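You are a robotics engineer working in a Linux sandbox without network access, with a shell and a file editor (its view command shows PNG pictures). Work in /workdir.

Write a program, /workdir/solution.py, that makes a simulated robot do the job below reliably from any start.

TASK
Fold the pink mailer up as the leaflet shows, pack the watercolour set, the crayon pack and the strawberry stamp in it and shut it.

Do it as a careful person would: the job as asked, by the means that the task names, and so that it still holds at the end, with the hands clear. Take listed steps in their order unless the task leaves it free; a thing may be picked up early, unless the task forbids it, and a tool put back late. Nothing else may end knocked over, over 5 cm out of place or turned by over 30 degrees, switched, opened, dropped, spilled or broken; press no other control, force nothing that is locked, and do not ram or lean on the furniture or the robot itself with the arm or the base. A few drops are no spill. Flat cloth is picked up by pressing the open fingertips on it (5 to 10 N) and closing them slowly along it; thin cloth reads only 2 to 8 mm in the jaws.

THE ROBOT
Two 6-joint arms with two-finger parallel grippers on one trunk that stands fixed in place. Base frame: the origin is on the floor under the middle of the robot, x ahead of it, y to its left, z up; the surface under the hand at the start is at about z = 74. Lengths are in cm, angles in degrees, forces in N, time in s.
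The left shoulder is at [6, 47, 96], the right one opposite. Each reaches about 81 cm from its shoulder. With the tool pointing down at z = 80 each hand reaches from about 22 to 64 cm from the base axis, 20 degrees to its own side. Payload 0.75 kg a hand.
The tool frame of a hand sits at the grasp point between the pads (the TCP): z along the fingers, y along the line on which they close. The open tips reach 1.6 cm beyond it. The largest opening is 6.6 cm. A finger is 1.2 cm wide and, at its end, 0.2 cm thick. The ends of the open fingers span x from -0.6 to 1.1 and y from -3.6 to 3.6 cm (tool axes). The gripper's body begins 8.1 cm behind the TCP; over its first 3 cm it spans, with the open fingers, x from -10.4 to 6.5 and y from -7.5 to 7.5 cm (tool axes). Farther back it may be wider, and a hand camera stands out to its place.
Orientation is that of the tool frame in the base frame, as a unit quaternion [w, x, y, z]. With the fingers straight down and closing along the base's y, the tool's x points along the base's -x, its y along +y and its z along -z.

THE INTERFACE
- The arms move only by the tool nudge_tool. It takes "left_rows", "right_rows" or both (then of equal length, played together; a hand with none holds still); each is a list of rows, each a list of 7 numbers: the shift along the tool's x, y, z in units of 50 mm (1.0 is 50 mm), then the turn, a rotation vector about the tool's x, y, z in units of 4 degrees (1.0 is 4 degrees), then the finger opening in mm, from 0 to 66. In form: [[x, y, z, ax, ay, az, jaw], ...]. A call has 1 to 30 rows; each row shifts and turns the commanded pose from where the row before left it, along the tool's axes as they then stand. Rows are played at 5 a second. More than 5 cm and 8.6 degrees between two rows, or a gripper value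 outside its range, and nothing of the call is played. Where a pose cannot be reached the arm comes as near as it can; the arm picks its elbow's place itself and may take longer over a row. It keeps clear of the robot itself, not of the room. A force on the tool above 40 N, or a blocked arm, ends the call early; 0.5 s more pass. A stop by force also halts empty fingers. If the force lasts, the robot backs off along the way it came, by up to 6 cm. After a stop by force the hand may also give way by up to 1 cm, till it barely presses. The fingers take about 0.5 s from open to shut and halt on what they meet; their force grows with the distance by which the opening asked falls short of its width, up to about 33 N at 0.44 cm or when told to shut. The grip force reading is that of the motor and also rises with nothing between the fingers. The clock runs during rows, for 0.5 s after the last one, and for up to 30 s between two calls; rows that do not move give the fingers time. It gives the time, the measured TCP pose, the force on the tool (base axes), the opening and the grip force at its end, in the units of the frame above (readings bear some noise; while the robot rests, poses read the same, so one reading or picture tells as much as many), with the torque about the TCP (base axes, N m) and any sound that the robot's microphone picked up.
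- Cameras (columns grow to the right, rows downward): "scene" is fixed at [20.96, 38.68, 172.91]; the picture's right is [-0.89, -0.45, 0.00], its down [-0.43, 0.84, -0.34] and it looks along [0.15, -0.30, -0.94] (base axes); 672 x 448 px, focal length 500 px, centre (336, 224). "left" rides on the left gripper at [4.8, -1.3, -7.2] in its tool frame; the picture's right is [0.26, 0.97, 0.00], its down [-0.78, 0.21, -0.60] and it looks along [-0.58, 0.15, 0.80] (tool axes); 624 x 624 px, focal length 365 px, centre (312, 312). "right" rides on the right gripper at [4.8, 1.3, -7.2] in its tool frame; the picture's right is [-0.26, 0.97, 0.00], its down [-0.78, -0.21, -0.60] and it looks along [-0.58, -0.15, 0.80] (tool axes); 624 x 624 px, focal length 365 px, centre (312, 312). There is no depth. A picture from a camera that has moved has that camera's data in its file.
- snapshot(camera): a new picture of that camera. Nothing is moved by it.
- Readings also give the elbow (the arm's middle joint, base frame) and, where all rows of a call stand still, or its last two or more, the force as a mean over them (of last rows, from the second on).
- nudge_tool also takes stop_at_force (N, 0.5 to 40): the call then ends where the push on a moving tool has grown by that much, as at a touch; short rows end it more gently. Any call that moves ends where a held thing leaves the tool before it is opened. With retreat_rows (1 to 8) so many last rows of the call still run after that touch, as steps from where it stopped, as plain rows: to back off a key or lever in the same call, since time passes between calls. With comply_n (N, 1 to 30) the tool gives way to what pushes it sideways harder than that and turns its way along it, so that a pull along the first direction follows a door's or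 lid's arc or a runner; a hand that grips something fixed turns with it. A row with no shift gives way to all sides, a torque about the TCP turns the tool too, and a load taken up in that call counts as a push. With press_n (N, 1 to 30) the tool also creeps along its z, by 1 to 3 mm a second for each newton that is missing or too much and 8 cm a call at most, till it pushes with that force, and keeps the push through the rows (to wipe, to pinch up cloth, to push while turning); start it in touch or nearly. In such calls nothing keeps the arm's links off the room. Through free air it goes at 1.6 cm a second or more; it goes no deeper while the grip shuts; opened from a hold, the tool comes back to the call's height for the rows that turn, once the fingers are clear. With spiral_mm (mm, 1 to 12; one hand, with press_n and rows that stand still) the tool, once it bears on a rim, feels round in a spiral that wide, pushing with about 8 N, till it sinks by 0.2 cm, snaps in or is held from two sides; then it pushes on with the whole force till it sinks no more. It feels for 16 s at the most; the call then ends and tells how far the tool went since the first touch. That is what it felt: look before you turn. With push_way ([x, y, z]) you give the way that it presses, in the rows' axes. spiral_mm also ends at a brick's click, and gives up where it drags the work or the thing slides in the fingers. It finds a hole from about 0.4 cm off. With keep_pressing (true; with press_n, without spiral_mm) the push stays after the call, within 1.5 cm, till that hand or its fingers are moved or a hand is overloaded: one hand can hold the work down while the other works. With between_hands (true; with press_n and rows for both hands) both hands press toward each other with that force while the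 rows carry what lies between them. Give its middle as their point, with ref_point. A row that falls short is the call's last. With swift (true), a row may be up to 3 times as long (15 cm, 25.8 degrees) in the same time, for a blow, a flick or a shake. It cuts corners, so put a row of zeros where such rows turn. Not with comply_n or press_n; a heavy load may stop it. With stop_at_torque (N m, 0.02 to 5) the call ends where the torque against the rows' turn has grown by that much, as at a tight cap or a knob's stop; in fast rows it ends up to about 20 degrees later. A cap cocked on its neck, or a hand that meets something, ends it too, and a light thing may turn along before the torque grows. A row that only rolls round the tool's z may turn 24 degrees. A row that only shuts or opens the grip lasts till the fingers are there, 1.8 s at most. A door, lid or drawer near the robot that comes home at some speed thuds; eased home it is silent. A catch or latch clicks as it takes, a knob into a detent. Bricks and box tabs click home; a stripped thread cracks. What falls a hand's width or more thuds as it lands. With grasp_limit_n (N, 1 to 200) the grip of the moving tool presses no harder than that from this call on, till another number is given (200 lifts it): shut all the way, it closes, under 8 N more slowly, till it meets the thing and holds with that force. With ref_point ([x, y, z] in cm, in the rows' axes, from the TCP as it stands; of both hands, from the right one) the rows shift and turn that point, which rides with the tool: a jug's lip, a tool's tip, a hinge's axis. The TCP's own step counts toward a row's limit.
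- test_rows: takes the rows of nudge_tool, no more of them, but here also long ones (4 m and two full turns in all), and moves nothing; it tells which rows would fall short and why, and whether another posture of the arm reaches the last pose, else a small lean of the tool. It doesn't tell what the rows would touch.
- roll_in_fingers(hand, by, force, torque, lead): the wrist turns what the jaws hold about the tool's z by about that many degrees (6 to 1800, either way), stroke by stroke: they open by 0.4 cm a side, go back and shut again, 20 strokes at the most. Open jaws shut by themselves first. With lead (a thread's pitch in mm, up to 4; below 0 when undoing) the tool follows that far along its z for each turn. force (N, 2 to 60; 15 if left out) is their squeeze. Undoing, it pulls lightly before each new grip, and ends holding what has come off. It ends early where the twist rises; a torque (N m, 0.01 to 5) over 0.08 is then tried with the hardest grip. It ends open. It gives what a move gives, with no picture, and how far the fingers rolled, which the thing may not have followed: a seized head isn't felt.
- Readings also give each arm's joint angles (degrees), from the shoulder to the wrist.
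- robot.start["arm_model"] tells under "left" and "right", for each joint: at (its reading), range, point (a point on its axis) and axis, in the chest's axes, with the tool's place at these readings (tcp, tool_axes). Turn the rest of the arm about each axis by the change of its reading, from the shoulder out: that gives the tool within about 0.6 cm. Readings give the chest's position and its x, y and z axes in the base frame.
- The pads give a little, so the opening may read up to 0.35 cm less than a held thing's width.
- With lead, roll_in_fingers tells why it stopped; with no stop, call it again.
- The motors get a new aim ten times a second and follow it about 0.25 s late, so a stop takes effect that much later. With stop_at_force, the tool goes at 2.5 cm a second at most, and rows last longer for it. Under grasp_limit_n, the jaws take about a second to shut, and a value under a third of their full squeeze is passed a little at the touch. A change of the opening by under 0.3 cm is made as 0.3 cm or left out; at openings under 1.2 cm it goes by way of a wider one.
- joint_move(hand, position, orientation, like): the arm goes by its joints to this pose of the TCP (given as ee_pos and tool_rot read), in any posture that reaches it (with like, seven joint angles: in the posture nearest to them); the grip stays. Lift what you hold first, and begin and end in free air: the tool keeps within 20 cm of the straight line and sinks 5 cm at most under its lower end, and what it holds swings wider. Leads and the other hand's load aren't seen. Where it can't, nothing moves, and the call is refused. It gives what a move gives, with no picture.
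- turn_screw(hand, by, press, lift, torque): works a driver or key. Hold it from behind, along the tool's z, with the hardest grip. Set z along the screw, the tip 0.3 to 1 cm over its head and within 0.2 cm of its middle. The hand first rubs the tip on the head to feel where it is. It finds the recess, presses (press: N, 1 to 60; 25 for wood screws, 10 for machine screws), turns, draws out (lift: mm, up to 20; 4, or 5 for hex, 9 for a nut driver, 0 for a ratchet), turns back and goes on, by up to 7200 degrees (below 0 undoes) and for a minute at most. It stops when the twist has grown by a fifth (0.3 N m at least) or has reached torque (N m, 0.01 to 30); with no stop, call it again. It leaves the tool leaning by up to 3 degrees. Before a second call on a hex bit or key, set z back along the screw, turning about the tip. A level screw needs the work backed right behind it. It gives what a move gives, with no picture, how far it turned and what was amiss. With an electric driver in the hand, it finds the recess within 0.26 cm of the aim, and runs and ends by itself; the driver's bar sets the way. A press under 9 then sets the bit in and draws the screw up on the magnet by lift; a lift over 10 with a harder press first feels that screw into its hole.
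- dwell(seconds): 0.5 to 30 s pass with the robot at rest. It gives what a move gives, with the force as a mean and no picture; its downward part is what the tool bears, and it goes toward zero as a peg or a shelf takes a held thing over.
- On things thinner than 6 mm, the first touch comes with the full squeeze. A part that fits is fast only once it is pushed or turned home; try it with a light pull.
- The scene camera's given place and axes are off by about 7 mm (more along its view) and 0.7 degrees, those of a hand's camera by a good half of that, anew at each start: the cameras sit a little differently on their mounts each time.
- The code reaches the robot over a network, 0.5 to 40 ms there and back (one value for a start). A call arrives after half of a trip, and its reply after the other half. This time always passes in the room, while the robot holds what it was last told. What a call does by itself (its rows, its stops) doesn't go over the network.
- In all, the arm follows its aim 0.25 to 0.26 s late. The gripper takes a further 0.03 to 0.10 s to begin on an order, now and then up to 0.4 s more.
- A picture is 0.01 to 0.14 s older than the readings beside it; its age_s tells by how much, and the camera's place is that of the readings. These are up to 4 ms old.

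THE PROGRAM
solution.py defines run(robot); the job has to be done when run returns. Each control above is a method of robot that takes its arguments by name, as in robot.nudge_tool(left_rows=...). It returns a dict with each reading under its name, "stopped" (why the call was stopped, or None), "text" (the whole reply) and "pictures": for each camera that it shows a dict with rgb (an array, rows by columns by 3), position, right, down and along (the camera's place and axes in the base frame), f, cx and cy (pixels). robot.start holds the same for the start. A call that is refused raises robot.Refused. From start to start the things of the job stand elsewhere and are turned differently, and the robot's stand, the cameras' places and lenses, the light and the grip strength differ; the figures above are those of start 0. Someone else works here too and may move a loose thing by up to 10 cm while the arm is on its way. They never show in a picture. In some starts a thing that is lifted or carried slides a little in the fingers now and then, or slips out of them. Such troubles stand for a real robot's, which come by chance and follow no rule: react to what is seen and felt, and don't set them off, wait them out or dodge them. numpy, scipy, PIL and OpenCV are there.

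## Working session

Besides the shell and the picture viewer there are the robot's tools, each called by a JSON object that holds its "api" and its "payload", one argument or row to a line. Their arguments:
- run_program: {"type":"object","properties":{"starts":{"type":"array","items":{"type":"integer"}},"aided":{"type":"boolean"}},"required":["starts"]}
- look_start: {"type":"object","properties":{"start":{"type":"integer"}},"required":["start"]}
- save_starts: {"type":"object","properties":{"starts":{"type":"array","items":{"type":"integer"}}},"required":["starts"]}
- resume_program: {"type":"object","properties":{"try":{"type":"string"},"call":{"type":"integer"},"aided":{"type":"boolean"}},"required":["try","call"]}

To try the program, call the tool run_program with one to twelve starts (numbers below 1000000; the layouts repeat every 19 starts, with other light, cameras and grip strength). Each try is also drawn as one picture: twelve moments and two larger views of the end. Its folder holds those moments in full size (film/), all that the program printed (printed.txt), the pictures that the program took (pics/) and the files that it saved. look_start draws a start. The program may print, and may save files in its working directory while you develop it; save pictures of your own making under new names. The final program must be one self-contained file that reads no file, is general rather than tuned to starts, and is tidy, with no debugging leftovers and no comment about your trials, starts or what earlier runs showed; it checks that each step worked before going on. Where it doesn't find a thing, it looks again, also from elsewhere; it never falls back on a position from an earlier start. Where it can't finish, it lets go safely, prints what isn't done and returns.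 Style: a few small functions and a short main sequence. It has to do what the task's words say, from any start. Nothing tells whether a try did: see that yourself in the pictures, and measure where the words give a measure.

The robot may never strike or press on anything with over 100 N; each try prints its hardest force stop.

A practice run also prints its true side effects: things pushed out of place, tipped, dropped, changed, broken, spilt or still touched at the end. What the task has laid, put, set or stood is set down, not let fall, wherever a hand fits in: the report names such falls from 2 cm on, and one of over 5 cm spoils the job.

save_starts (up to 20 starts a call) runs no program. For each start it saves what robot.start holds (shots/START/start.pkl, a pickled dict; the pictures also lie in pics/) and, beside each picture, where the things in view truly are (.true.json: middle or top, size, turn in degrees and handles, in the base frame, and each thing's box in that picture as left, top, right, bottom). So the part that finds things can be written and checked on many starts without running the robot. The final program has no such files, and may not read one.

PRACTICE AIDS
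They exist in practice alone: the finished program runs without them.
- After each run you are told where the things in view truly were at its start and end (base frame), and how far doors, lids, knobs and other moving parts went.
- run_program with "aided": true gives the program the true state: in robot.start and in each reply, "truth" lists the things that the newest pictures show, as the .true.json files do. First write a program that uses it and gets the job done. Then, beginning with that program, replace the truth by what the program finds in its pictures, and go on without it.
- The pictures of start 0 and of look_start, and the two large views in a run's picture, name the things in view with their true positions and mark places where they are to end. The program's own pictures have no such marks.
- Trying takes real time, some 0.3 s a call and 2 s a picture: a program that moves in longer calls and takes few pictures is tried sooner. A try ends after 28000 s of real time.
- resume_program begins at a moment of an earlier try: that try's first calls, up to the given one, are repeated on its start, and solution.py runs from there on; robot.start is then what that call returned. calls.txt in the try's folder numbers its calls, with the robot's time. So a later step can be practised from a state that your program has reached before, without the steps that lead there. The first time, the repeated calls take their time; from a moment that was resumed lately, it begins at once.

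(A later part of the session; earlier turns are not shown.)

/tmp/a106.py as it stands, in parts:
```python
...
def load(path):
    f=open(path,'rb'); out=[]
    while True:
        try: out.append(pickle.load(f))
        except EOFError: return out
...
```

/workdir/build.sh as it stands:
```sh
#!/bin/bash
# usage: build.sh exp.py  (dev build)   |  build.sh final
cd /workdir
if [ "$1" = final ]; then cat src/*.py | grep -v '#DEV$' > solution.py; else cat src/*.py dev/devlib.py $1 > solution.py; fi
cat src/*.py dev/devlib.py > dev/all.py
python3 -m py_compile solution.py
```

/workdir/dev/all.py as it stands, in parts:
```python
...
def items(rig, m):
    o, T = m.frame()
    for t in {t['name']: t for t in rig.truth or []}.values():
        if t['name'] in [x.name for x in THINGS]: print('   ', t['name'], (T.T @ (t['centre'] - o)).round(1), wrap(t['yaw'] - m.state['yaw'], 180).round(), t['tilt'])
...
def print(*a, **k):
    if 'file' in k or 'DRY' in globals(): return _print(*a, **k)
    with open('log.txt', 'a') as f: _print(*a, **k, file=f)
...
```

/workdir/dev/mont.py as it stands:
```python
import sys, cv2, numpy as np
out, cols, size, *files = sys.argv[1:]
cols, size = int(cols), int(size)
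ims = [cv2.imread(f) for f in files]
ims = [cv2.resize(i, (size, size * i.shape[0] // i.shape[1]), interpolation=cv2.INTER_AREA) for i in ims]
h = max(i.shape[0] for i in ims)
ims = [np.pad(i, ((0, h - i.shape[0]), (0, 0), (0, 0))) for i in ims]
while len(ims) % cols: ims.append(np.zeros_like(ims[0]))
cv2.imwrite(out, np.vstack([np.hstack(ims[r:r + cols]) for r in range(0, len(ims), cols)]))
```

```bash
cd /workdir && cat src/f_pack.py; sed -n 1,110p src/c_vision.py
```

```text
# ---------------------------------------------------------------- packing

BOARD = TABLE + 0.9
HANDY = vec(42, -26, 0)  # where the right hand works with the most room
BESIDE = vec(36, -24, TABLE + 9)  # on the way from the board to the mailer


class Hue(NamedTuple):
    middle: float
    spread: float
    strength: float  # the least saturation at the middle
    glow: float = 40  # the least brightness


class Thing(NamedTuple):
    name: str
    size: tuple  # length, width, height
    hue: Hue
    patch: tuple  # size of what shows that hue
    spot: tuple  # u, v and the heading of its length in the mailer
    aside: float = 0  # lowered this far to the left of its spot, it nudges its neighbour along


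RED, YELLOW, GREEN, BLUE = Hue(2, 35, 0.55, 105), Hue(58, 26, 0.3), Hue(125, 90, 0.45), Hue(219, 35, 0.55)
# The things lie close together in the middle, for the lid's wings need the room along the side walls.
THINGS = (Thing("watercolour set", (11, 5, 1.6), BLUE, (11, 5, 1.6), (0, -4.1, 0)),
          Thing("crayon pack", (9.2, 5.4, 1.7), YELLOW, (9.2, 5.4, 1.7), (0, 1, 0), 1.8),
          Thing("strawberry stamp", (4.5, 4.5, 1.8), RED, (2.6, 2.6, 0), (-1.9, 5.8, -90), 1))


def hue_plan(view, hue, middle, reach, scale):
    """Seen from above at the height of `middle`: 1 on what has this hue, 0 on other print, glare and the robot, else below 0."""
    h, s, v = cv2.split(cv2.cvtColor(view.plan(view.rgb, middle[2], middle, reach, scale).astype(np.float32), cv2.COLOR_RGB2HSV))
    own = (s * (1 - np.abs(wrap(h - hue.middle)) / hue.spread) > hue.strength) & (v > hue.glow)
    own = cv2.morphologyEx(own.astype(np.uint8), cv2.MORPH_CLOSE, np.ones((int(0.8 * scale) * 2 + 1,) * 2))
    return np.where(own, 1, np.where((s > 0.7) | (s < 0.12) | (v < 55), 0, -0.5)).astype(np.float32)


def locate(views, thing, guess, reach, headings=range(0, 180, 3), scale=8):
    """Seek a thing round a guess at its top's middle. Gives that point, its heading and how well it matches."""
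    rim = 7
    plans = [hue_plan(view, thing.hue, guess, reach + rim, scale) for view in views]
    box = np.array([(a, b, c) for a in (-0.5, 0.5) for b in (-0.5, 0.5) for c in (0, -1)]) * thing.patch
    best = guess, 0, 0
    for heading in headings:
        match, area = 0, 0
        for view, plan in zip(views, plans):
            rays = guess + box @ rot(Z, heading).T - view.place
            corners = view.place + rays * (guess[2] - view.place[2]) / rays[:, 2:] - guess + rim
            shape = np.zeros((2 * rim * scale + 1,) * 2, np.float32)
            cv2.fillConvexPoly(shape, cv2.convexHull(np.round(corners[:, 1::-1] * scale * 8).astype(np.int32)), 1, shift=3)
            halo = cv2.dilate(shape, np.ones((scale + 1,) * 2)) - shape
            match, area = match + cv2.matchTemplate(plan, shape - 0.5 * halo, cv2.TM_CCORR), area + shape.sum()
        _, score, _, (column, row) = cv2.minMaxLoc(match)
        if score / area > best[2]:
            best = guess + vec(row / scale - reach, column / scale - reach, 0), heading, score / area
    return best


def inside(mailer, point):
    origin, turn = mailer.frame()
    return np.all(np.abs(turn.T @ (point - origin))[:2] < (HALF_DEPTH, HALF_WIDTH))


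def find(rig, arm, mailer, thing):
    """Where a thing lies outside the mailer, roughly: the scene camera looks first, then the hand's from several places."""
    for place in (None, (34, -24), (34, -40), (48, -32), (46, -22)):
        if place:
            rig.approach({arm: [Pose(vec(*place, 104), axes(leaning(0, 25), Y), OPEN)] * 2})
        top, heading, match = locate([View(rig, place and arm)], thing, vec(42, -15, BOARD + thing.size[2]), 40,
                                     range(0, 180, 10), 3)
        print("find", thing.name, top.round(1), heading, round(match, 2))  #DEV
        if match > 0.28 and not inside(mailer, top):
            return top, heading
    raise Trouble(f"the {thing.name} isn't in view")


def close_views(rig, arm, thing, guess, turned):
    """Pictures of a thing from the hand above it, leaving out those in which glare hides it."""
    matches = {}
    for height, aside in ((14, -1), (11, 5), (7, 2)):
        rig.approach({arm: [holding(guess + (height - thing.size[2]) * Z + aside * level(turned), turned, OPEN)] * 2})
        view = View(rig, arm)
        matches[view] = locate([view], thing, guess, 4, range(0, 180, 10), 4)[2]
    return [view for view, match in matches.items() if match >= 0.75 * max(matches.values())]


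def inspect(views, thing, guess):
    """The middle of a thing's top and its heading."""
    top, heading, match = locate(views, thing, guess, 4)
    print("inspect", top.round(2), heading, round(match, 2), len(views))  #DEV
    if match < 0.4:
        raise Trouble(f"the {thing.name} isn't where it seemed to be")
    if thing.hue == RED:  # the berry is printed off the middle and askew; its leaves tell how
        berry, leaves = (np.argwhere(hue_plan(views[-1], hue, top, 2.5, 10) > 0.5) / 10 - 2.5 for hue in (RED, GREEN))
        if min(len(berry), len(leaves)) > 30:
            way = leaves.mean(0) - berry.mean(0)
            top, heading = top + vec(*berry.mean(0) + 0.28 * way, 0), np.degrees(np.arctan2(way[1], way[0])) - 109
    beside = top + np.outer((-1, 1), level(heading + 90)) * (thing.size[1] / 2 + 0.9) - thing.size[2] * Z
    red, _, blue = (sample(views[-1].rgb[..., i], views[-1].project(beside)) for i in range(3))
    return vec(*top[:2], (TABLE if np.all(blue > red) else BOARD) + thing.size[2]), heading


def crowding(views, thing, top, turned):
    """How a thing has to be shifted for the fingers to find room between it and those still to be packed."""
    across, shift = level(turned + 90), 0
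    for other in THINGS[THINGS.index(thing) + 1:]:
        middle, heading, match = locate(views, other, top, 10, range(0, 180, 10), 4)
        apart = (middle - top) @ across
        finger = top + 3.5 * np.sign(apart) * across
        gap = max((np.abs((finger - middle) @ rot(Z, heading)) - np.divide(other.size, 2))[:2])
        print("  gap", other.name, (middle - top).round(1), heading, round(match, 2), round(gap, 1))  #DEV
        if match > 0.4 and abs(apart) > thing.size[1] / 2 + 1 and gap < 1:
            shift -= np.sign(apart) * (2.2 - gap)
    return shift * across


def holding(foot, heading, jaw):
    """The upright pose that holds a thing whose underside has its middle at `foot`."""
    return Pose(foot + 1.85 * Z - 0.7 * level(heading), axes(-Z, level(heading - 90)), jaw)


def grasp_heading(arm, thing, top, heading):
    """The best way round for the hand to take a thing, clear of the robot and the mailer; None if there is none."""
    options = []
    for turned in heading + np.arange(0, 360, 90 if thing.size[0] == thing.size[1] else 180):
        pose = holding(top - thing.size[2] * Z, turned, OPEN)
        if arm.at_ease(pose):
            options.append(((HAND_OUTLINE @ pose.tool[1]).max(), turned))
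    return min(options)[1] if options else None


def drag_closer(rig, arm, thing, top, heading):
    """Reach over a thing and draw it, with both fingertips behind it, to where the hand can take it."""
    way = unit((HANDY - top) * (1, 0.3, 0))
    distance = next((d for d in range(15) if grasp_heading(arm, thing, top + way * d, heading) is not None), 15)
    x, y, _ = top - way * (max(np.abs(way @ rot(Z, heading)) @ thing.size / 2, 3) + 2.3)
    short = max(CHEST + 2.2 - x, 0)  # where the robot's front leaves no room behind it, the tips bear on its top
    point = x + short, y, BOARD - TABLE + np.interp(short, (0, 1.2), (0.7, thing.size[2] - 0.45))
    start = Mailer(0, 0, 0).touch(point, -cos(34) * Z - sin(34) * way, Y - way[1] * way, 26)
    end = start.shifted(way * (distance + 3.5))
    rig.approach({arm: [start.backed(12), start.backed(3)]})
    rig.move({arm: [start, end, end.shifted(2 * Z - way), end.backed(12)]}, 0.5)
    park(rig, arm)


def make_room(rig, arm, thing, grip, shift, load=5):
    """Press the fingertips on a thing's top and draw it off its neighbour."""
    on_top = grip.shifted((thing.size[2] - 0.25) * Z)._replace(jaw=20)
    drawn = on_top._replace(p=on_top.p + shift, push=load * (FRICTION * unit(shift) - Z))
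    rig.approach({arm: [on_top.shifted(5 * Z), on_top.shifted(1.5 * Z)]})
    rig.move({arm: [on_top, on_top._replace(push=-load * Z), drawn, drawn.shifted(0), drawn.shifted(7 * Z)]}, 0.5)
    park(rig, arm)


def check_grip(arm, thing, otherwise):
    if abs(arm.width - thing.size[1]) > 0.5:
        raise Trouble(f"the {thing.name} {otherwise}")


def pick(rig, arm, mailer, thing):
    """Find a thing, take it and lift it. Gives a picture of it in the jaws, or None if it had to be shifted first."""
    top, heading = find(rig, arm, mailer, thing)
    turned = grasp_heading(arm, thing, top, heading)
    if turned is not None:
        views = close_views(rig, arm, thing, top, turned)
        top, heading = inspect(views, thing, top)
        turned = grasp_heading(arm, thing, top, heading)
    if turned is None:
        return drag_closer(rig, arm, thing, top, heading)
    grip, shift = holding(top - thing.size[2] * Z, turned, OPEN), crowding(views, thing, top, turned)
    if shift.any():
        return make_room(rig, arm, thing, grip, shift)
    rig.approach({arm: [grip.shifted(7 * Z), grip.shifted(2.5 * Z)]})
    rig.move({arm: [grip]}, 0.5)
    where(rig, rig.m, "around", arm)  #DEV
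    if arm.pose()[0][2] > grip.p[2] + 0.8:
        raise Trouble(f"a finger has met something at the {thing.name}")
    rig.move({arm: [grip._replace(jaw=SHUT)] * 3})
    print("width", arm.width)  #DEV
    check_grip(arm, thing, "was missed")
    taken = View(rig, arm)
    rig.move({arm: [grip._replace(jaw=SHUT).shifted(8 * Z)]})
    check_grip(arm, thing, "has slipped out")
    return taken


def slippage(before, after, thing):
    """How far the print of a held thing has shifted along the tool's x between two pictures."""
    def colours(view, shift):
        p, tool = forward(view.arm.side, view.read + view.arm.offset)
        x, y = np.mgrid[-2:2:0.1, -1.8:1.8:0.1].reshape(2, -1)
        pixels = view.project(p + np.c_[x + 0.7 + shift, y, np.full_like(x, 1.85 - thing.size[2])] @ tool.T)
        rgb = np.array([sample(view.rgb[..., i], pixels) for i in range(3)])
        return (rgb - rgb.min(0)) / (np.ptp(rgb, axis=0) + 30)

    return min(np.arange(-2, 2.1, 0.1), key=lambda shift: np.abs(colours(after, shift) - colours(before, 0)).mean())


def put(rig, arm, mailer, thing, taken):
    """Set the thing in the jaws down on its spot in the mailer."""
    origin, turn = mailer.frame()
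    u, v, heading = thing.spot + vec(0, 0, mailer.state["yaw"])
    slid = 0

    def at(height, jaw=SHUT, aside=0, nearer=0):
        return holding(origin + turn @ vec(u - nearer, v + aside, height) - slid * level(heading), heading, jaw)

    rig.approach({arm: [holding(BESIDE, thing.spot[2], SHUT), at(9, nearer=2), at(8.5, SHUT, thing.aside, 1)]})
    slid = slippage(taken, View(rig, arm), thing)
    print("in hand", round(slid, 2), arm.width)  #DEV
    check_grip(arm, thing, "has slipped out")
    rig.move({arm: [at(8, SHUT, thing.aside), at(0.7, SHUT, thing.aside), at(0.7), at(CARD - 0.15)]}, 0.5)
    where(rig, mailer, "down", arm)  #DEV
    height, jaw = arm.pose()[0][2] - at(0).p[2], min(10 * arm.width + 9, OPEN)
    rig.move({arm: [at(height), *[at(height, jaw)] * 3, at(8, jaw), at(9, OPEN, nearer=2)]})


def packed(rig, arm, mailer, thing):
    """Look into the mailer from above: does the thing lie in it?"""
    origin, turn = mailer.frame()
    above = Pose(origin + turn @ vec(-2.5, 0, 14), turn @ axes(leaning(0, 15), -Y), OPEN)
    rig.approach({arm: [above] * 2})
    top, _, match = locate([View(rig, arm)], thing, origin + (CARD + thing.size[2]) * Z, 10, range(0, 180, 6), 5)
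    print("packed", (turn.T @ (top - origin)).round(1), round(match, 2)); items(rig, mailer)  #DEV
    rig.move({arm: [above.shifted(vec(-2, -14, 2))]}, 2)
    return match > 0.35 and inside(mailer, top)


def pack(rig, mailer, thing):
    """Move a thing into the mailer, again if need be, till the hand's camera shows it there."""
    arm, carried, done = rig.right, False, False
    for _ in range(8):
        with attempt(rig):
            bring(rig, mailer, FOR_PACKING)
            let_go(rig, *rig.arms)
            taken = pick(rig, arm, mailer, thing)
            if taken:
                carried = True
                put(rig, arm, mailer, thing, taken)
        with attempt(rig):
            done = carried and packed(rig, arm, mailer, thing)
            park(rig, arm)
        look(rig, mailer)
        if done:
            return
    raise Trouble(f"the {thing.name} can't be packed")

# ---------------------------------------------------------------- the mailer's shape

CARD = 0.3  # thickness
HALF_DEPTH, HALF_WIDTH = 6.65, 10.83


def mirrored(half):
    return half + [(u, -v) for u, v in reversed(half)]


def panel_table():
    """name: (parent, point on its crease, crease axis for folding up, outline in the flat blank)."""
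    panels = {
        "base": (None, (0, 0), X, mirrored([(-6.65, 10.83), (6.65, 10.83)])),
        "front": ("base", (-6.65, 0), Y, mirrored([(-13.3, 1.2), (-13.3, 10.5), (-6.65, 10.5)]) + [(-12.4, 0)]),
        "back": ("base", (6.65, 0), -Y, mirrored([(6.65, 10.5), (13.45, 10.5)])),
        "lid": ("back", (13.45, 0), -Y, mirrored([(13.45, 9.7), (26.15, 9.7)])),
        "tuck": ("lid", (26.15, 0), -Y, mirrored([(26.15, 9.23), (30.5, 9.23), (31.9, 8.65), (32.5, 7.27)])),
    }
    ear = [(6.85, 10.5), (6.9, 16.65), (11.77, 16.65), (13.07, 14.1), (13.25, 10.5)]
    wing = [(13.6, 9.7), (14.5, 11.97), (15.95, 13.5), (17.8, 14.8), (19.3, 15.53), (23.7, 15.53), (25.7, 9.7)]
    for s in (1, -1):
        for name, parent, v, outline in (
                ("front ear", "front", 10.5, [(-u, v) for u, v in ear]),
                ("back ear", "back", 10.5, ear),
                ("wing", "lid", 9.7, wing),
                ("outer", "base", 10.83, [(-6.7, 10.83), (-6.7, 17.65), (6.7, 17.65), (6.7, 10.83)]),
                ("top", ("outer", s), 17.65, [(-6.4, 17.65), (-6.4, 18.34), (6.4, 18.34), (6.4, 17.65)]),
                ("inner", ("top", s), 18.34, [(-6.35, 18.34), (-6.1, 24.87), (6.1, 24.87), (6.35, 18.34)])):
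            panels[name, s] = (parent, (0, s * v), s * X, [(a, s * b) for a, b in outline])
    return {name: (parent, vec(*point, CARD / 2), axis, np.array([(u, v, CARD / 2) for u, v in outline]))
            for name, (parent, point, axis, outline) in panels.items()}


PANELS = panel_table()
SLOTS = [np.array([(u + a, v + b, CARD / 2) for a, b in ((-1.35, -0.2), (1.35, -0.2), (1.35, 0.2), (-1.35, 0.2))])
         for u in (-3.4, 3.4) for v in (-10.14, 10.14)]


class Mailer:
    """Where the mailer lies, how far each crease is folded and how many tabs of each side have clicked home."""

    def __init__(self, x, y, yaw):
        self.state = {"x": x, "y": y, "yaw": yaw, ("tabs", 1): 0, ("tabs", -1): 0, **{name: 0.0 for name in PANELS}}
        self.loose = list(PANELS)[1:]  # the creases that no tab locks yet

    def but(self, changes):
        """The same mailer with some entries of its state changed."""
        other = Mailer(0, 0, 0)
        other.state = {**self.state, **changes}
        return other

    def frame(self):
        return vec(self.state["x"], self.state["y"], TABLE), rot(Z, self.state["yaw"])

    def placements(self):
        """name: (turn, shift) that take a panel from the flat blank to the base frame."""
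        origin, turn = self.frame()
        placed = {None: (turn, origin)}
        for name, (parent, point, axis, _) in PANELS.items():
            turn, shift = placed[parent]
            fold = turn @ rot(axis, self.state[name])
            placed[name] = fold, shift + turn @ point - fold @ point
        return placed

    def touch(self, point, z, y, jaw=SHUT, finger=0, push=(0, 0, 0)):
        """The pose with a fingertip (1 or -1 along y; 0: their middle) resting on a point; all in the mailer's frame."""
        origin, turn = self.frame()
        tool = turn @ axes(z, y)
        tip = tool @ vec(0.25, finger * jaw / 20, 1.6) - Z * (np.abs(tool[2, :2]) @ (0.6, 0.2))
        return Pose(origin + turn @ point - tip, tool, jaw, turn @ push)

    def pinch(self, name, point, z, y, jaw=SHUT):
        """The pose with the TCP at a point (u, v) of a panel; point and tool axes are given as in the flat blank."""
        turn, shift = self.placements()[name]
        return Pose(shift + turn @ vec(*point, CARD / 2), turn @ axes(z, y), jaw)

    def outlines(self):
        """The corners of the panels, then those of the slots."""
        placed = self.placements()
        shapes = [(name, panel[3]) for name, panel in PANELS.items()] + [("base", slot) for slot in SLOTS]
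        return [outline @ placed[name][0].T + placed[name][1] for name, outline in shapes]

    def edge_points(self):
        corners = np.vstack(self.outlines())
        return corners[EDGE_FROM] + (corners[EDGE_TO] - corners[EDGE_FROM]) * EDGE_SHARE[:, None]


def edge_samples(spacing=0.6):
    """For points spread along all edges: the corners they lie between and how far along."""
    samples, first = [], 0
    for outline in Mailer(0, 0, 0).outlines():
        for i, j in zip(range(len(outline)), np.roll(range(len(outline)), -1)):
            n = int(np.linalg.norm(outline[j] - outline[i]) / spacing)
            samples += [(first + i, first + j, (k + 0.5) / n) for k in range(n if n > 1 else 0)]
        first += len(outline)
    return (np.array(column) for column in zip(*samples))


EDGE_FROM, EDGE_TO, EDGE_SHARE = edge_samples()


# ---------------------------------------------------------------- pictures

CAMERA_PLACE = vec(4.82, -1.27, -7.22)  # of the left hand, in its tool frame; the right one is mirrored
CAMERA_AXES = axes(vec(-0.578, 0.152, 0.802), vec(-0.775, 0.204, -0.597))


class View:
```

```bash
cd /workdir && cat dev/itemtrue.py; python3 dev/itemtrue.py 116 | tail -50
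```

```text
import sys, re, glob, pickle, numpy as np
def rot(a): a=np.radians(a); return np.array([[np.cos(a),-np.sin(a)],[np.sin(a),np.cos(a)]])
for d in sorted(sum([glob.glob(f'runs/{t}_start*') for t in sys.argv[1:]], [])):
    L=open(d+'/log.txt').read().split('\n')
    pk=[i for i,l in enumerate(L) if l.startswith('packed')]
    pr=[l for l in L if l.startswith('[pressed]')]
    if not pk or not pr: continue
    i=pk[-1]
    looks=[]
    with open(d+'/looks.pkl','rb') as f:
        while True:
            try: x=pickle.load(f); looks.append((x[4],x[1],x[3]))
            except EOFError: break
    n=int(re.search(r'#(\d+)', next(l for l in L[i:] if l.startswith('[look]')))[1])
    _,mine,true=next(x for x in looks if x[0]==n)
    out=[]
    for l in L[i+1:i+4]:
        m=re.match(r'\s+(\w+) \w+ \[(.*)\] (\S+) (\S+)',l)
        if not m: continue
        p=np.array(m[2].split(),float)[:2]; b=np.array([mine['x'],mine['y']])+rot(mine['yaw'])@p
        q=rot(-true['yaw'])@(b-[true['x'],true['y']]); out.append(f"{m[1][:5]} {q.round(1)} {float(m[3])+mine['yaw']-true['yaw']:.0f}")
    print(d[5:], pr[0].split('yaw=')[1][2:], '|', *out)
116_start106 lid=91 tuck=89 Lw=94 Rw=95 | water [-0.3 -5.4] 0 crayo [-0.4  0.7] 1 straw [-1.7  5.6] -90
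116_start112 lid=91 tuck=89 Lw=92 Rw=95 | water [ 0.3 -5.5] 2 crayo [0.3 0.6] -0 straw [-1.5  5.6] 87
116_start113 lid=91 tuck=89 Lw=94 Rw=95 | water [ 0.5 -6. ] 2 crayo [0.4 0.5] -1 straw [-1.6  5.5] 87
116_start114 lid=91 tuck=89 Lw=93 Rw=92 | water [ 0.2 -5.4] 1 crayo [0.1 0.5] -1 straw [-1.6  5.5] 89
116_start115 lid=91 tuck=89 Lw=94 Rw=95 | water [ 0.3 -5.5] 2 crayo [0.3 0.6] 3 straw [-1.5  5.4] -87
116_start116 lid=91 tuck=89 Lw=94 Rw=94 | water [ 0.3 -5.5] -2 crayo [0.  0.5] -1 straw [-1.6  5.5] 86
116_start117 lid=91 tuck=89 Lw=95 Rw=95 | water [ 0.  -5.4] 1 crayo [0.2 0.5] -1 straw [-1.5  5.4] -92
116_start118 lid=91 tuck=89 Lw=91 Rw=94 | water [-0.2 -5.9] 1 crayo [-0.3  0.4] -0 straw [-1.7  5.5] -0
116_start122 lid=91 tuck=89 Lw=95 Rw=95 | water [-0.  -5.5] -0 crayo [-0.   0.6] -2 straw [-1.5  5.8] -3
116_start125 lid=91 tuck=89 Lw=95 Rw=94 | water [ 0.  -5.7] -2 crayo [0.  0.6] 1 straw [-1.5  5.7] -88
116_start126 lid=91 tuck=89 Lw=94 Rw=92 | water [ 0.1 -5.2] 2 crayo [-0.   0.5] -0 straw [-1.5  5.7] 82
116_start128 lid=91 tuck=89 Lw=95 Rw=95 | water [-0.4 -5.5] -0 crayo [0.1 0.8] -0 straw [-1.6  5.8] -91
```

```bash
cd /workdir && grep -n "" runs/117_start204/calls.txt | sed -n 315,385p | awk '{printf "%s %s %s; ", $1,$2,$4}'; echo; ls runs/117_start204/pics | grep png | awk -F_ '$1>355 && $1<445' | tr '\n' ' '
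```

```text
315:315 870.9 nudge_tool; 316:316 870.9 snapshot; 317:317 872.1 nudge_tool; 318:318 873.4 nudge_tool; 319:319 875.1 nudge_tool; 320:320 877.5 nudge_tool; 321:321 877.5 snapshot; 322:322 879.6 nudge_tool; 323:323 886.1 nudge_tool; 324:324 889.6 nudge_tool; 325:325 893.0 nudge_tool; 326:326 893.0 snapshot; 327:327 897.5 nudge_tool; 328:328 901.8 nudge_tool; 329:329 902.9 nudge_tool; 330:330 903.7 nudge_tool; 331:331 903.7 snapshot; 332:332 905.8 nudge_tool; 333:333 910.7 nudge_tool; 334:334 910.7 snapshot; 335:335 910.7 snapshot; 336:336 910.8 snapshot; 337:337 911.3 snapshot; 338:338 917.9 nudge_tool; 339:339 919.2 nudge_tool; 340:340 919.9 nudge_tool; 341:341 919.9 snapshot; 342:342 921.0 nudge_tool; 343:343 921.8 nudge_tool; 344:344 921.8 snapshot; 345:345 922.7 nudge_tool; 346:346 923.4 nudge_tool; 347:347 923.4 snapshot; 348:348 924.6 nudge_tool; 349:349 925.9 nudge_tool; 350:350 927.6 nudge_tool; 351:351 930.0 nudge_tool; 352:352 930.0 snapshot; 353:353 932.3 nudge_tool; 354:354 938.8 nudge_tool; 355:355 942.1 nudge_tool; 356:356 946.5 nudge_tool; 357:357 946.5 snapshot; 358:358 951.8 nudge_tool; 359:359 956.6 nudge_tool; 360:360 957.8 nudge_tool; 361:361 958.5 nudge_tool; 362:362 958.5 snapshot; 363:363 960.6 nudge_tool; 364:364 965.5 nudge_tool; 365:365 965.5 snapshot; 366:366 965.6 snapshot; 367:367 965.6 snapshot; 368:368 966.1 snapshot; 369:369 972.7 nudge_tool; 370:370 974.2 nudge_tool; 371:371 974.9 nudge_tool; 372:372 974.9 snapshot; 373:373 976.0 nudge_tool; 374:374 976.8 nudge_tool; 375:375 976.8 snapshot; 376:376 977.7 nudge_tool; 377:377 978.4 nudge_tool; 378:378 978.4 snapshot; 379:379 979.8 nudge_tool; 380:380 980.9 nudge_tool; 381:381 982.6 nudge_tool; 382:382 984.9 nudge_tool; 383:383 984.9 snapshot; 384:384 987.0 nudge_tool; 385:385 993.6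 nudge_tool; 
356_right.png 359_right.png 364_right.png 369_right.png 374_right.png 378_scene.png 379_left.png 380_right.png 381_scene.png 385_right.png 388_right.png 391_right.png 396_right.png 401_right.png 406_right.png 410_scene.png 411_left.png 412_right.png 413_scene.png 417_right.png 420_right.png 423_right.png 428_right.png 432_right.png 437_right.png 441_scene.png 442_left.png 443_right.png 
```

```bash
cd /workdir && python3 dev/mont.py /tmp/m.png 3 500 runs/117_start204/pics/{359_right,364_right,369_right,374_right,401_right,406_right}.png
cat > dev/e51.py <<'EOF'
def dump(robot, tag):
    out = {}
    for cam in ('scene', 'left', 'right'):
        r = robot.snapshot(camera=cam)
        for t in r.get('truth') or []: out[t['name']] = t
    for n, t in out.items():
        if n in ('pink mailer', 'pink mailer lid', 'pink mailer back wall') or 'stamp' in n or 'crayon' in n or 'water' in n: print('   ', n, t.get('centre'), t.get('now'), t.get('yaw'), t.get('tilt'), t.get('size') if 'pink' not in n else '')
def run(robot):
    print(robot.start['text'][:600])
    dump(robot, 'start')
EOF
./build.sh dev/e51.py
```

```text
(no output)
```

View /tmp/m.png

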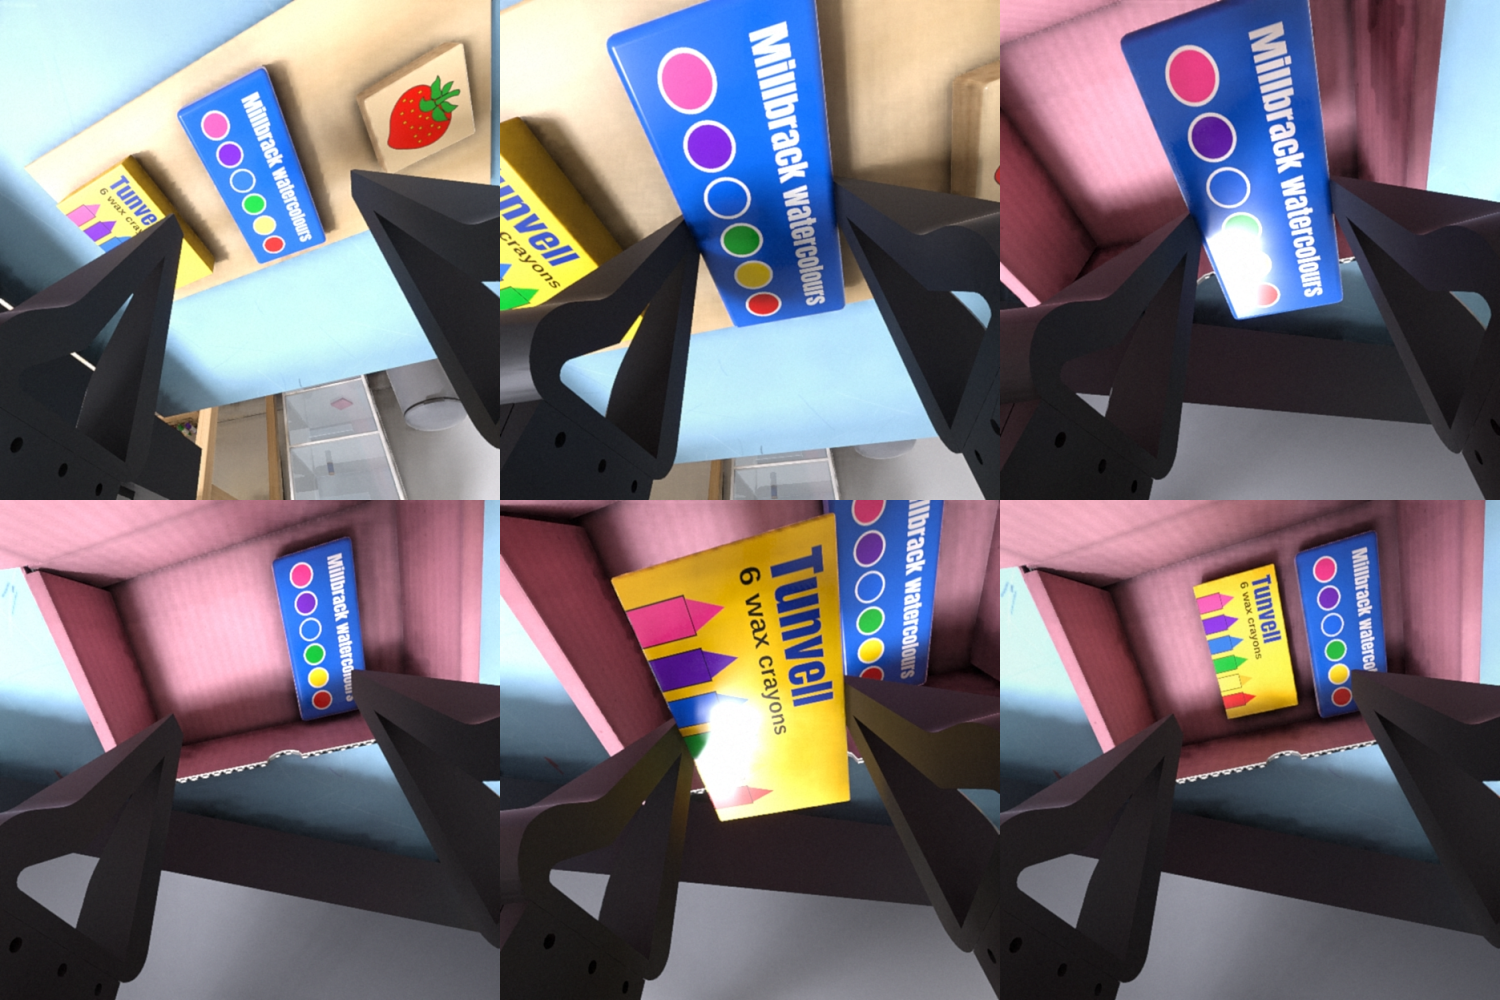

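{"api": "resume_program", "payload": {
  "try": "117_start204",
  "call": 326,
  "aided": true
}}

```text
start 204: the program ran to its end; ended at 893 s after 3 calls; force stops 0; side effects: prize paints is still touched; picture: runs/119_start204/film.png
truly, at the start (base frame, cm): pink mailer middle [29.1, 3.0, 74.1], turned -109.0 degrees; watercolour set middle [39.3, -29.3, 75.7], turned -90.0 degrees; pink mailer inside top [29.5, 2.9, 74.3], turned -109.0 degrees; crayon pack middle [30.5, -29.6, 75.7], turned -85.0 degrees; strawberry stamp middle [48.1, -29.0, 75.8], turned -83.0 degrees; prize board middle [39.3, -29.3, 74.4], turned -88.0 degrees; pink mailer back wall middle [38.6, -0.3, 74.1], turned to -0.0 degrees (shut 90.0, open 0.0); pink mailer front wall middle [19.7, 6.3, 74.1], turned to 0.0 degrees (shut 90.0, open 0.0); pink mailer right outer wall middle [24.4, -10.5, 74.1], turned to 0.0 degrees (shut 90.0, open 0.0); pink mailer right back ear middle [34.0, -13.0, 74.1], turned to 0.0 degrees (shut 90.0, open 0.0); pink mailer right front ear middle [15.3, -6.5, 74.1], turned to -0.0 degrees (shut 90.0, open 0.0); pink mailer right wall top middle [23.2, -14.0, 74.1], turned to 0.0 degrees (shut 90.0, open 0.0); pink mailer left outer wall middle [33.8, 16.4, 74.1], turned to 0.0 degrees (shut 90.0, open 0.0); pink mailer left back ear middle [43.0, 12.4, 74.1], turned to 0.0 degrees (shut 90.0, open 0.0); pink mailer right inner wall middle [21.9, -17.5, 74.1], turned to 0.0 degrees (shut 90.0, open 0.0); pink mailer left front ear middle [24.2, 19.0, 74.1], turned to -0.0 degrees (shut 90.0, open 0.0)
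truly, at the end (base frame, cm): pink mailer middle [32.0, -0.4, 74.2], turned -65.0 degrees; watercolour set middle [32.8, -4.4, 83.0], turned -155.0 degrees; crayon pack middle [30.5, -29.6, 75.7], turned -85.0 degrees; strawberry stamp middle [48.1, -29.0, 75.8], turned -83.0 degrees; pink mailer right wall top middle [36.4, -9.9, 80.9], turned to 93.3 degrees (shut 90.0, open 0.0); pink mailer right inner wall middle [36.3, -9.6, 77.6], turned to 86.1 degrees (shut 90.0, open 0.0); pink mailer front wall middle [25.9, -3.2, 77.5], turned to 89.3 degrees (shut 90.0, open 0.0); pink mailer lid middle [38.3, 2.6, 87.4], turned to -1.7 degrees (shut 90.0, open 0.0); pink mailer right outer wall middle [36.6, -10.2, 77.6], turned to 89.6 degrees (shut 90.0, open 0.0); pink mailer back wall middle [38.1, 2.4, 77.6], turned to 89.3 degrees (shut 90.0, open 0.0); pink mailer right lid wing middle [43.5, -8.5, 87.6], turned to 0.1 degrees (shut 90.0, open 0.0); pink mailer left wall top middle [27.6, 9.2, 80.9], turned to 94.9 degrees (shut 90.0, open 0.0); pink mailer tuck flap middle [38.7, 2.7, 97.0], turned to 0.0 degrees (shut 90.0, open 0.0); pink mailer left inner wall middle [27.7, 8.8, 77.5], turned to 84.5 degrees (shut 90.0, open 0.0); pink mailer left front ear middle [24.2, 7.6, 77.5], turned to 89.6 degrees (shut 90.0, open 0.0); pink mailer left outer wall middle [27.4, 9.5, 77.6], turned to 89.6 degrees (shut 90.0, open 0.0)
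truly, parts that move: pink mailer back wall turns from 90 (shut) to 0 (open) degrees: -0 at the start, -0.1 to 89.3 on the way, 89.3 at the end; pink mailer front wall turns from 90 (shut) to 0 (open) degrees: 0 at the start, 0 to 150 on the way, 89.3 at the end; pink mailer right outer wall turns from 90 (shut) to 0 (open) degrees: 0 at the start, -0.7 to 90.4 on the way, 89.6 at the end; pink mailer right back ear turns from 90 (shut) to 0 (open) degrees: 0 at the start, -2.8 to 140.2 on the way, 89.6 at the end; pink mailer right front ear turns from 90 (shut) to 0 (open) degrees: -0 at the start, -40.1 to 143.8 on the way, 89.6 at the end; pink mailer right wall top turns from 90 (shut) to 0 (open) degrees: 0 at the start, -1 to 98.1 on the way, 93.3 at the end; pink mailer left outer wall turns from 90 (shut) to 0 (open) degrees: 0 at the start, 0 to 90.3 on the way, 89.6 at the end; pink mailer left back ear turns from 90 (shut) to 0 (open) degrees: 0 at the start, -2.8 to 143.2 on the way, 89.6 at the end
```

{"api": "resume_program", "payload": {
  "try": "117_start204",
  "call": 327,
  "aided": true
}}

```text
start 204: the program ran to its end; ended at 898 s after 3 calls; force stops 0; side effects: prize paints is still touched; picture: runs/120_start204/film.png
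truly, at the start (base frame, cm): pink mailer middle [29.1, 3.0, 74.1], turned -109.0 degrees; watercolour set middle [39.3, -29.3, 75.7], turned -90.0 degrees; pink mailer inside top [29.5, 2.9, 74.3], turned -109.0 degrees; crayon pack middle [30.5, -29.6, 75.7], turned -85.0 degrees; strawberry stamp middle [48.1, -29.0, 75.8], turned -83.0 degrees; prize board middle [39.3, -29.3, 74.4], turned -88.0 degrees; pink mailer back wall middle [38.6, -0.3, 74.1], turned to -0.0 degrees (shut 90.0, open 0.0); pink mailer front wall middle [19.7, 6.3, 74.1], turned to 0.0 degrees (shut 90.0, open 0.0); pink mailer right outer wall middle [24.4, -10.5, 74.1], turned to 0.0 degrees (shut 90.0, open 0.0); pink mailer right back ear middle [34.0, -13.0, 74.1], turned to 0.0 degrees (shut 90.0, open 0.0); pink mailer right front ear middle [15.3, -6.5, 74.1], turned to -0.0 degrees (shut 90.0, open 0.0); pink mailer right wall top middle [23.2, -14.0, 74.1], turned to 0.0 degrees (shut 90.0, open 0.0); pink mailer left outer wall middle [33.8, 16.4, 74.1], turned to 0.0 degrees (shut 90.0, open 0.0); pink mailer left back ear middle [43.0, 12.4, 74.1], turned to 0.0 degrees (shut 90.0, open 0.0); pink mailer right inner wall middle [21.9, -17.5, 74.1], turned to 0.0 degrees (shut 90.0, open 0.0); pink mailer left front ear middle [24.2, 19.0, 74.1], turned to -0.0 degrees (shut 90.0, open 0.0)
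truly, at the end (base frame, cm): pink mailer middle [32.0, -0.4, 74.1], turned -65.0 degrees; watercolour set middle [33.3, -4.2, 75.1], turned -155.0 degrees; pink mailer inside top [32.3, -0.2, 74.3], turned -65.0 degrees; crayon pack middle [30.5, -29.6, 75.7], turned -85.0 degrees; strawberry stamp middle [48.1, -29.0, 75.8], turned -83.0 degrees; pink mailer right inner wall middle [36.3, -9.6, 77.6], turned to 86.1 degrees (shut 90.0, open 0.0); pink mailer front wall middle [25.9, -3.2, 77.5], turned to 89.3 degrees (shut 90.0, open 0.0); pink mailer right outer wall middle [36.6, -10.2, 77.6], turned to 89.6 degrees (shut 90.0, open 0.0); pink mailer right wall top middle [36.4, -9.9, 80.9], turned to 93.3 degrees (shut 90.0, open 0.0); pink mailer back wall middle [38.1, 2.4, 77.6], turned to 89.3 degrees (shut 90.0, open 0.0); pink mailer lid middle [38.3, 2.6, 87.4], turned to -1.7 degrees (shut 90.0, open 0.0); pink mailer left inner wall middle [27.7, 8.8, 77.5], turned to 84.5 degrees (shut 90.0, open 0.0); pink mailer left outer wall middle [27.4, 9.5, 77.6], turned to 89.6 degrees (shut 90.0, open 0.0); pink mailer left wall top middle [27.6, 9.2, 80.9], turned to 94.9 degrees (shut 90.0, open 0.0); pink mailer right lid wing middle [43.5, -8.5, 87.6], turned to 0.1 degrees (shut 90.0, open 0.0); pink mailer left lid wing middle [33.2, 13.7, 87.5], turned to -0.9 degrees (shut 90.0, open 0.0)
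truly, parts that move: pink mailer back wall turns from 90 (shut) to 0 (open) degrees: -0 at the start, -0 to 89.3 on the way, 89.3 at the end; pink mailer front wall turns from 90 (shut) to 0 (open) degrees: 0 at the start, 0 to 89.3 on the way, 89.3 at the end; pink mailer right outer wall turns from 90 (shut) to 0 (open) degrees: 0 at the start, 0 to 89.6 on the way, 89.6 at the end; pink mailer right back ear turns from 90 (shut) to 0 (open) degrees: 0 at the start, 0 to 0 on the way, 0 at the end; pink mailer right front ear turns from 90 (shut) to 0 (open) degrees: -0 at the start, -0 to -0 on the way, -0 at the end; pink mailer right wall top turns from 90 (shut) to 0 (open) degrees: 0 at the start, 0 to 93.3 on the way, 93.3 at the end; pink mailer left outer wall turns from 90 (shut) to 0 (open) degrees: 0 at the start, 0 to 89.6 on the way, 89.6 at the end; pink mailer left back ear turns from 90 (shut) to 0 (open) degrees: 0 at the start, 0 to 0 on the way, 0 at the end
```

{"api": "resume_program", "payload": {
  "try": "117_start204",
  "call": 331,
  "aided": true
}}

```text
start 204: the program ran to its end; ended at 904 s after 3 calls; force stops 0; side effects: none; picture: runs/121_start204/film.png
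truly, at the start (base frame, cm): pink mailer middle [29.1, 3.0, 74.1], turned -109.0 degrees; watercolour set middle [39.3, -29.3, 75.7], turned -90.0 degrees; pink mailer inside top [29.5, 2.9, 74.3], turned -109.0 degrees; crayon pack middle [30.5, -29.6, 75.7], turned -85.0 degrees; strawberry stamp middle [48.1, -29.0, 75.8], turned -83.0 degrees; prize board middle [39.3, -29.3, 74.4], turned -88.0 degrees; pink mailer back wall middle [38.6, -0.3, 74.1], turned to -0.0 degrees (shut 90.0, open 0.0); pink mailer front wall middle [19.7, 6.3, 74.1], turned to 0.0 degrees (shut 90.0, open 0.0); pink mailer right outer wall middle [24.4, -10.5, 74.1], turned to 0.0 degrees (shut 90.0, open 0.0); pink mailer right back ear middle [34.0, -13.0, 74.1], turned to 0.0 degrees (shut 90.0, open 0.0); pink mailer right front ear middle [15.3, -6.5, 74.1], turned to -0.0 degrees (shut 90.0, open 0.0); pink mailer right wall top middle [23.2, -14.0, 74.1], turned to 0.0 degrees (shut 90.0, open 0.0); pink mailer left outer wall middle [33.8, 16.4, 74.1], turned to 0.0 degrees (shut 90.0, open 0.0); pink mailer left back ear middle [43.0, 12.4, 74.1], turned to 0.0 degrees (shut 90.0, open 0.0); pink mailer right inner wall middle [21.9, -17.5, 74.1], turned to 0.0 degrees (shut 90.0, open 0.0); pink mailer left front ear middle [24.2, 19.0, 74.1], turned to -0.0 degrees (shut 90.0, open 0.0)
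truly, at the end (base frame, cm): pink mailer middle [32.0, -0.4, 74.2], turned -65.0 degrees; watercolour set middle [33.1, -4.5, 75.1], turned -155.0 degrees; pink mailer inside top [32.3, -0.2, 74.3], turned -65.0 degrees; crayon pack middle [30.5, -29.6, 75.7], turned -85.0 degrees; strawberry stamp middle [48.1, -29.0, 75.8], turned -83.0 degrees; pink mailer lid middle [38.3, 2.6, 87.4], turned to -1.7 degrees (shut 90.0, open 0.0); pink mailer front wall middle [25.9, -3.2, 77.5], turned to 89.3 degrees (shut 90.0, open 0.0); pink mailer left wall top middle [27.6, 9.2, 80.9], turned to 94.9 degrees (shut 90.0, open 0.0); pink mailer tuck flap middle [38.7, 2.7, 97.0], turned to 0.0 degrees (shut 90.0, open 0.0); pink mailer right wall top middle [36.4, -9.9, 80.9], turned to 93.3 degrees (shut 90.0, open 0.0); pink mailer back wall middle [38.1, 2.4, 77.6], turned to 89.3 degrees (shut 90.0, open 0.0); pink mailer left inner wall middle [27.7, 8.8, 77.5], turned to 84.5 degrees (shut 90.0, open 0.0); pink mailer right inner wall middle [36.3, -9.6, 77.6], turned to 86.1 degrees (shut 90.0, open 0.0); pink mailer left outer wall middle [27.4, 9.5, 77.6], turned to 89.6 degrees (shut 90.0, open 0.0); pink mailer left lid wing middle [33.2, 13.7, 87.6], turned to -0.9 degrees (shut 90.0, open 0.0); pink mailer right outer wall middle [36.6, -10.2, 77.6], turned to 89.6 degrees (shut 90.0, open 0.0)
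truly, parts that move: pink mailer back wall turns from 90 (shut) to 0 (open) degrees: -0 at the start, -0 to 89.3 on the way, 89.3 at the end; pink mailer front wall turns from 90 (shut) to 0 (open) degrees: 0 at the start, 0 to 89.3 on the way, 89.3 at the end; pink mailer right outer wall turns from 90 (shut) to 0 (open) degrees: 0 at the start, 0 to 89.6 on the way, 89.6 at the end; pink mailer right back ear turns from 90 (shut) to 0 (open) degrees: 0 at the start, 0 to 0 on the way, 0 at the end; pink mailer right front ear turns from 90 (shut) to 0 (open) degrees: -0 at the start, -0 to -0 on the way, -0 at the end; pink mailer right wall top turns from 90 (shut) to 0 (open) degrees: 0 at the start, 0 to 93.3 on the way, 93.3 at the end; pink mailer left outer wall turns from 90 (shut) to 0 (open) degrees: 0 at the start, 0 to 89.6 on the way, 89.6 at the end; pink mailer left back ear turns from 90 (shut) to 0 (open) degrees: 0 at the start, 0 to 0 on the way, 0 at the end
```

```bash
cd /workdir && python3 - <<'EOF'
import glob, pickle, re
for d in sorted(glob.glob('runs/11[0-6]_start*')+glob.glob('runs/10[0-9]_start*')):
    try: L=open(d+'/log.txt').read().split('\n')
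    except: continue
    pk=[i for i,l in enumerate(L) if l.startswith('packed')]
    if not pk: continue
    looks=[]
    try:
      with open(d+'/looks.pkl','rb') as f:
        while True:
            try: x=pickle.load(f); looks.append((x[4],x[1],x[3]))
            except EOFError: break
    except: continue
    try:
        n=int(re.search(r'#(\d+)', next(l for l in L[pk[0]:] if l.startswith('[look]')))[1])
        _,mine,true=next(x for x in looks if x[0]==n)
        print(d[5:], 'lid', round(true.get('lid',99),1), round(mine['lid'],1), '|', L[pk[0]], '|', L[pk[0]+1].strip(), '|', [l for l in L if l.startswith('in hand')][:1])
    except Exception as e: pass
EOF
```

```text
109_start59 lid 5.0 8.0 | packed [ 0.5 -4.2  1.9] 0.83 | watercolour set [-0.  -4.1  1.1] -1.0 0 | ['in hand 0.0 4.95']
109_start64 lid 6.3 7.8 | packed [ 0.6 -4.5  1.9] 0.82 | watercolour set [-0.  -4.1  1.1] 0.0 0 | ['in hand 0.0 4.89']
109_start65 lid 5.8 6.9 | packed [ 0.7 -4.3  1.9] 0.75 | watercolour set [ 0.  -4.6  1.1] 0.0 0 | ['in hand 0.0 4.91']
109_start66 lid 4.6 7.8 | packed [-0.2 -4.3  1.9] 0.83 | watercolour set [-0.1 -4.4  1.1] -0.0 0 | ['in hand 0.0 4.9']
109_start70 lid 3.7 5.5 | packed [ 0.  -4.4  1.9] 0.79 | watercolour set [-0.1 -3.9  1.1] 1.0 0 | ['in hand 0.0 4.93']
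109_start73 lid 5.6 7.0 | packed [ 0.3 -4.1  1.9] 0.85 | watercolour set [-0.4 -3.6  1.1] 1.0 0 | ['in hand 0.0 4.9']
112_start60 lid -1.3 0 | packed [ 0.5 -4.2  1.9] 0.79 | watercolour set [ 0.3 -3.9  1.1] 2.0 0 | ['in hand 0.0 4.9']
112_start67 lid -2.6 0 | packed [ 0.3 -4.3  1.9] 0.86 | watercolour set [-0.2 -4.2  1.1] -1.0 0 | ['in hand 0.0 4.9']
112_start71 lid -2.4 0 | packed [-0.7 -4.3  1.9] 0.73 | watercolour set [-0.5 -4.4  1.1] 0.0 0 | ['in hand 0.0 4.9']
112_start72 lid -1.4 0 | packed [ 0.4 -3.9  1.9] 0.85 | watercolour set [-0.3 -3.9  1.1] 1.0 0 | ['in hand 0.0 4.9']
112_start75 lid -2.0 0 | packed [-0.4 -4.2  1.9] 0.78 | watercolour set [ 0.2 -4.2  1.1] -0.0 0 | ['in hand 0.0 4.91']
112_start76 lid -1.7 0 | packed [ 0.4 -4.4  1.9] 0.81 | watercolour set [ 0.1 -4.1  1.1] 0.0 0 | ['in hand 0.0 4.9']
112_start77 lid -2.6 0 | packed [ 0.2 -4.5  1.9] 0.81 | watercolour set [-0.8 -4.3  1.1] -0.0 0 | ['in hand 0.0 4.9']
112_start80 lid -1.8 0 | packed [-0.7 -4.1  1.9] 0.67 | watercolour set [-0.6 -4.1  1.1] 3.0 0 | ['in hand 0.0 4.92']
112_start81 lid -2.6 0 | packed [ 0.1 -4.2  1.9] 0.82 | watercolour set [ 0.1 -4.1  1.1] 2.0 0 | ['in hand 0.0 4.92']
112_start87 lid -3.0 0 | packed [-0.9 -4.2  1.9] 0.76 | watercolour set [-1.1 -4.1  1.1] 0.0 0 | ['in hand 0.0 4.91']
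112_start88 lid -2.8 0 | packed [ 0.3 -4.3  1.9] 0.85 | watercolour set [ 0.7 -4.   1.1] 2.0 0 | ['in hand 0.0 4.93']
112_start93 lid -2.6 0 | packed [-0.5 -4.1  1.9] 0.79 | watercolour set [-0.4 -4.1  1.1] 1.0 0 | ['in hand 0.1 4.9']
114_start100 lid -1.8 0 | packed [ 0.5 -4.2  1.9] 0.83 | watercolour set [ 0.6 -4.1  1.1] 1.0 0 | ['in hand 0.2 4.88']
114_start102 lid -2.2 0 | packed [-0.3 -4.2  1.9] 0.84 | watercolour set [-0.3 -4.1  1.1] 0.0 0 | ['in hand 0.0 4.9']
114_start103 lid -2.2 0 | packed [ 0.4 -4.4  1.9] 0.78 | watercolour set [ 0.3 -4.6  1.1] -1.0 0 | ['in hand 0.0 4.9']
114_start107 lid -3.0 0 | packed [-0.1 -4.6  1.9] 0.81 | watercolour set [ 0.5 -4.4  1.1] 3.0 0 | ['in hand 0.0 4.92']
114_start109 lid -3.1 0 | packed [-0.5 -4.4  1.9] 0.79 | watercolour set [-0.3 -4.4  1.1] -0.0 0 | ['in hand 0.0 4.9']
115_start102 lid -2.3 0 | packed [-0.6 -4.3  1.9] 0.81 | watercolour set [-0.4 -4.1  1.1] -0.0 0 | ['in hand 0.0 4.9']
116_start106 lid -1.2 0 | packed [-0.7 -3.9  1.9] 0.74 | watercolour set [-0.8 -3.8  1.1] -1.0 0 | ['in hand 0.0 4.92']
116_start112 lid -2.8 0 | packed [-0.1 -4.1  1.9] 0.78 | watercolour set [-0.5 -4.   1.1] 0.0 0 | ['in hand 0.2 4.92']
116_start113 lid -2.8 0 | packed [ 0.5 -4.2  1.9] 0.83 | watercolour set [ 0.6 -4.4  1.1] -0.0 0 | ['in hand 0.0 4.88']
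116_start114 lid -1.7 0 | packed [ 0.1 -4.2  1.9] 0.84 | watercolour set [-0.2 -4.   1.1] 0.0 0 | ['in hand 0.0 4.92']
116_start115 lid 4.3 5.7 | packed [-0.4 -4.2  1.9] 0.75 | watercolour set [-0.2 -4.   1.1] 1.0 0 | ['in hand 0.1 4.92']
116_start116 lid -2.8 0 | packed [-0.1 -4.1  1.9] 0.8 | watercolour set [-0.2 -4.   1.1] -2.0 0 | ['in hand 0.0 4.95']
116_start117 lid -2.2 0 | packed [-0.4 -4.   1.9] 0.79 | watercolour set [ 0.3 -3.8  1.1] 2.0 0 | ['in hand 0.0 4.93']
116_start118 lid -2.2 0 | packed [10.5  1.2  1.9] 0.02 | watercolour set [ -8.8 -33.    1.7] -26.0 0 | ['in hand -2.0 0.0']
116_start122 lid -2.3 0 | packed [ 0.2 -4.5  1.9] 0.76 | watercolour set [-0.1 -4.7  1.1] 1.0 0 | ['in hand 0.0 4.9']
116_start125 lid -2.9 0 | packed [-0.4 -4.2  1.9] 0.8 | watercolour set [-0.7 -4.1  1.1] -1.0 0 | ['in hand 0.0 4.9']
116_start126 lid -1.2 0 | packed [-0.4 -4.2  1.9] 0.81 | watercolour set [ 0.2 -4.4  1.1] 2.0 0 | ['in hand 0.0 4.92']
116_start128 lid -1.2 0 | packed [-0.7 -4.3  1.9] 0.76 | watercolour set [-0.6 -4.5  1.1] 0.0 0 | ['in hand 0.0 4.9']
```

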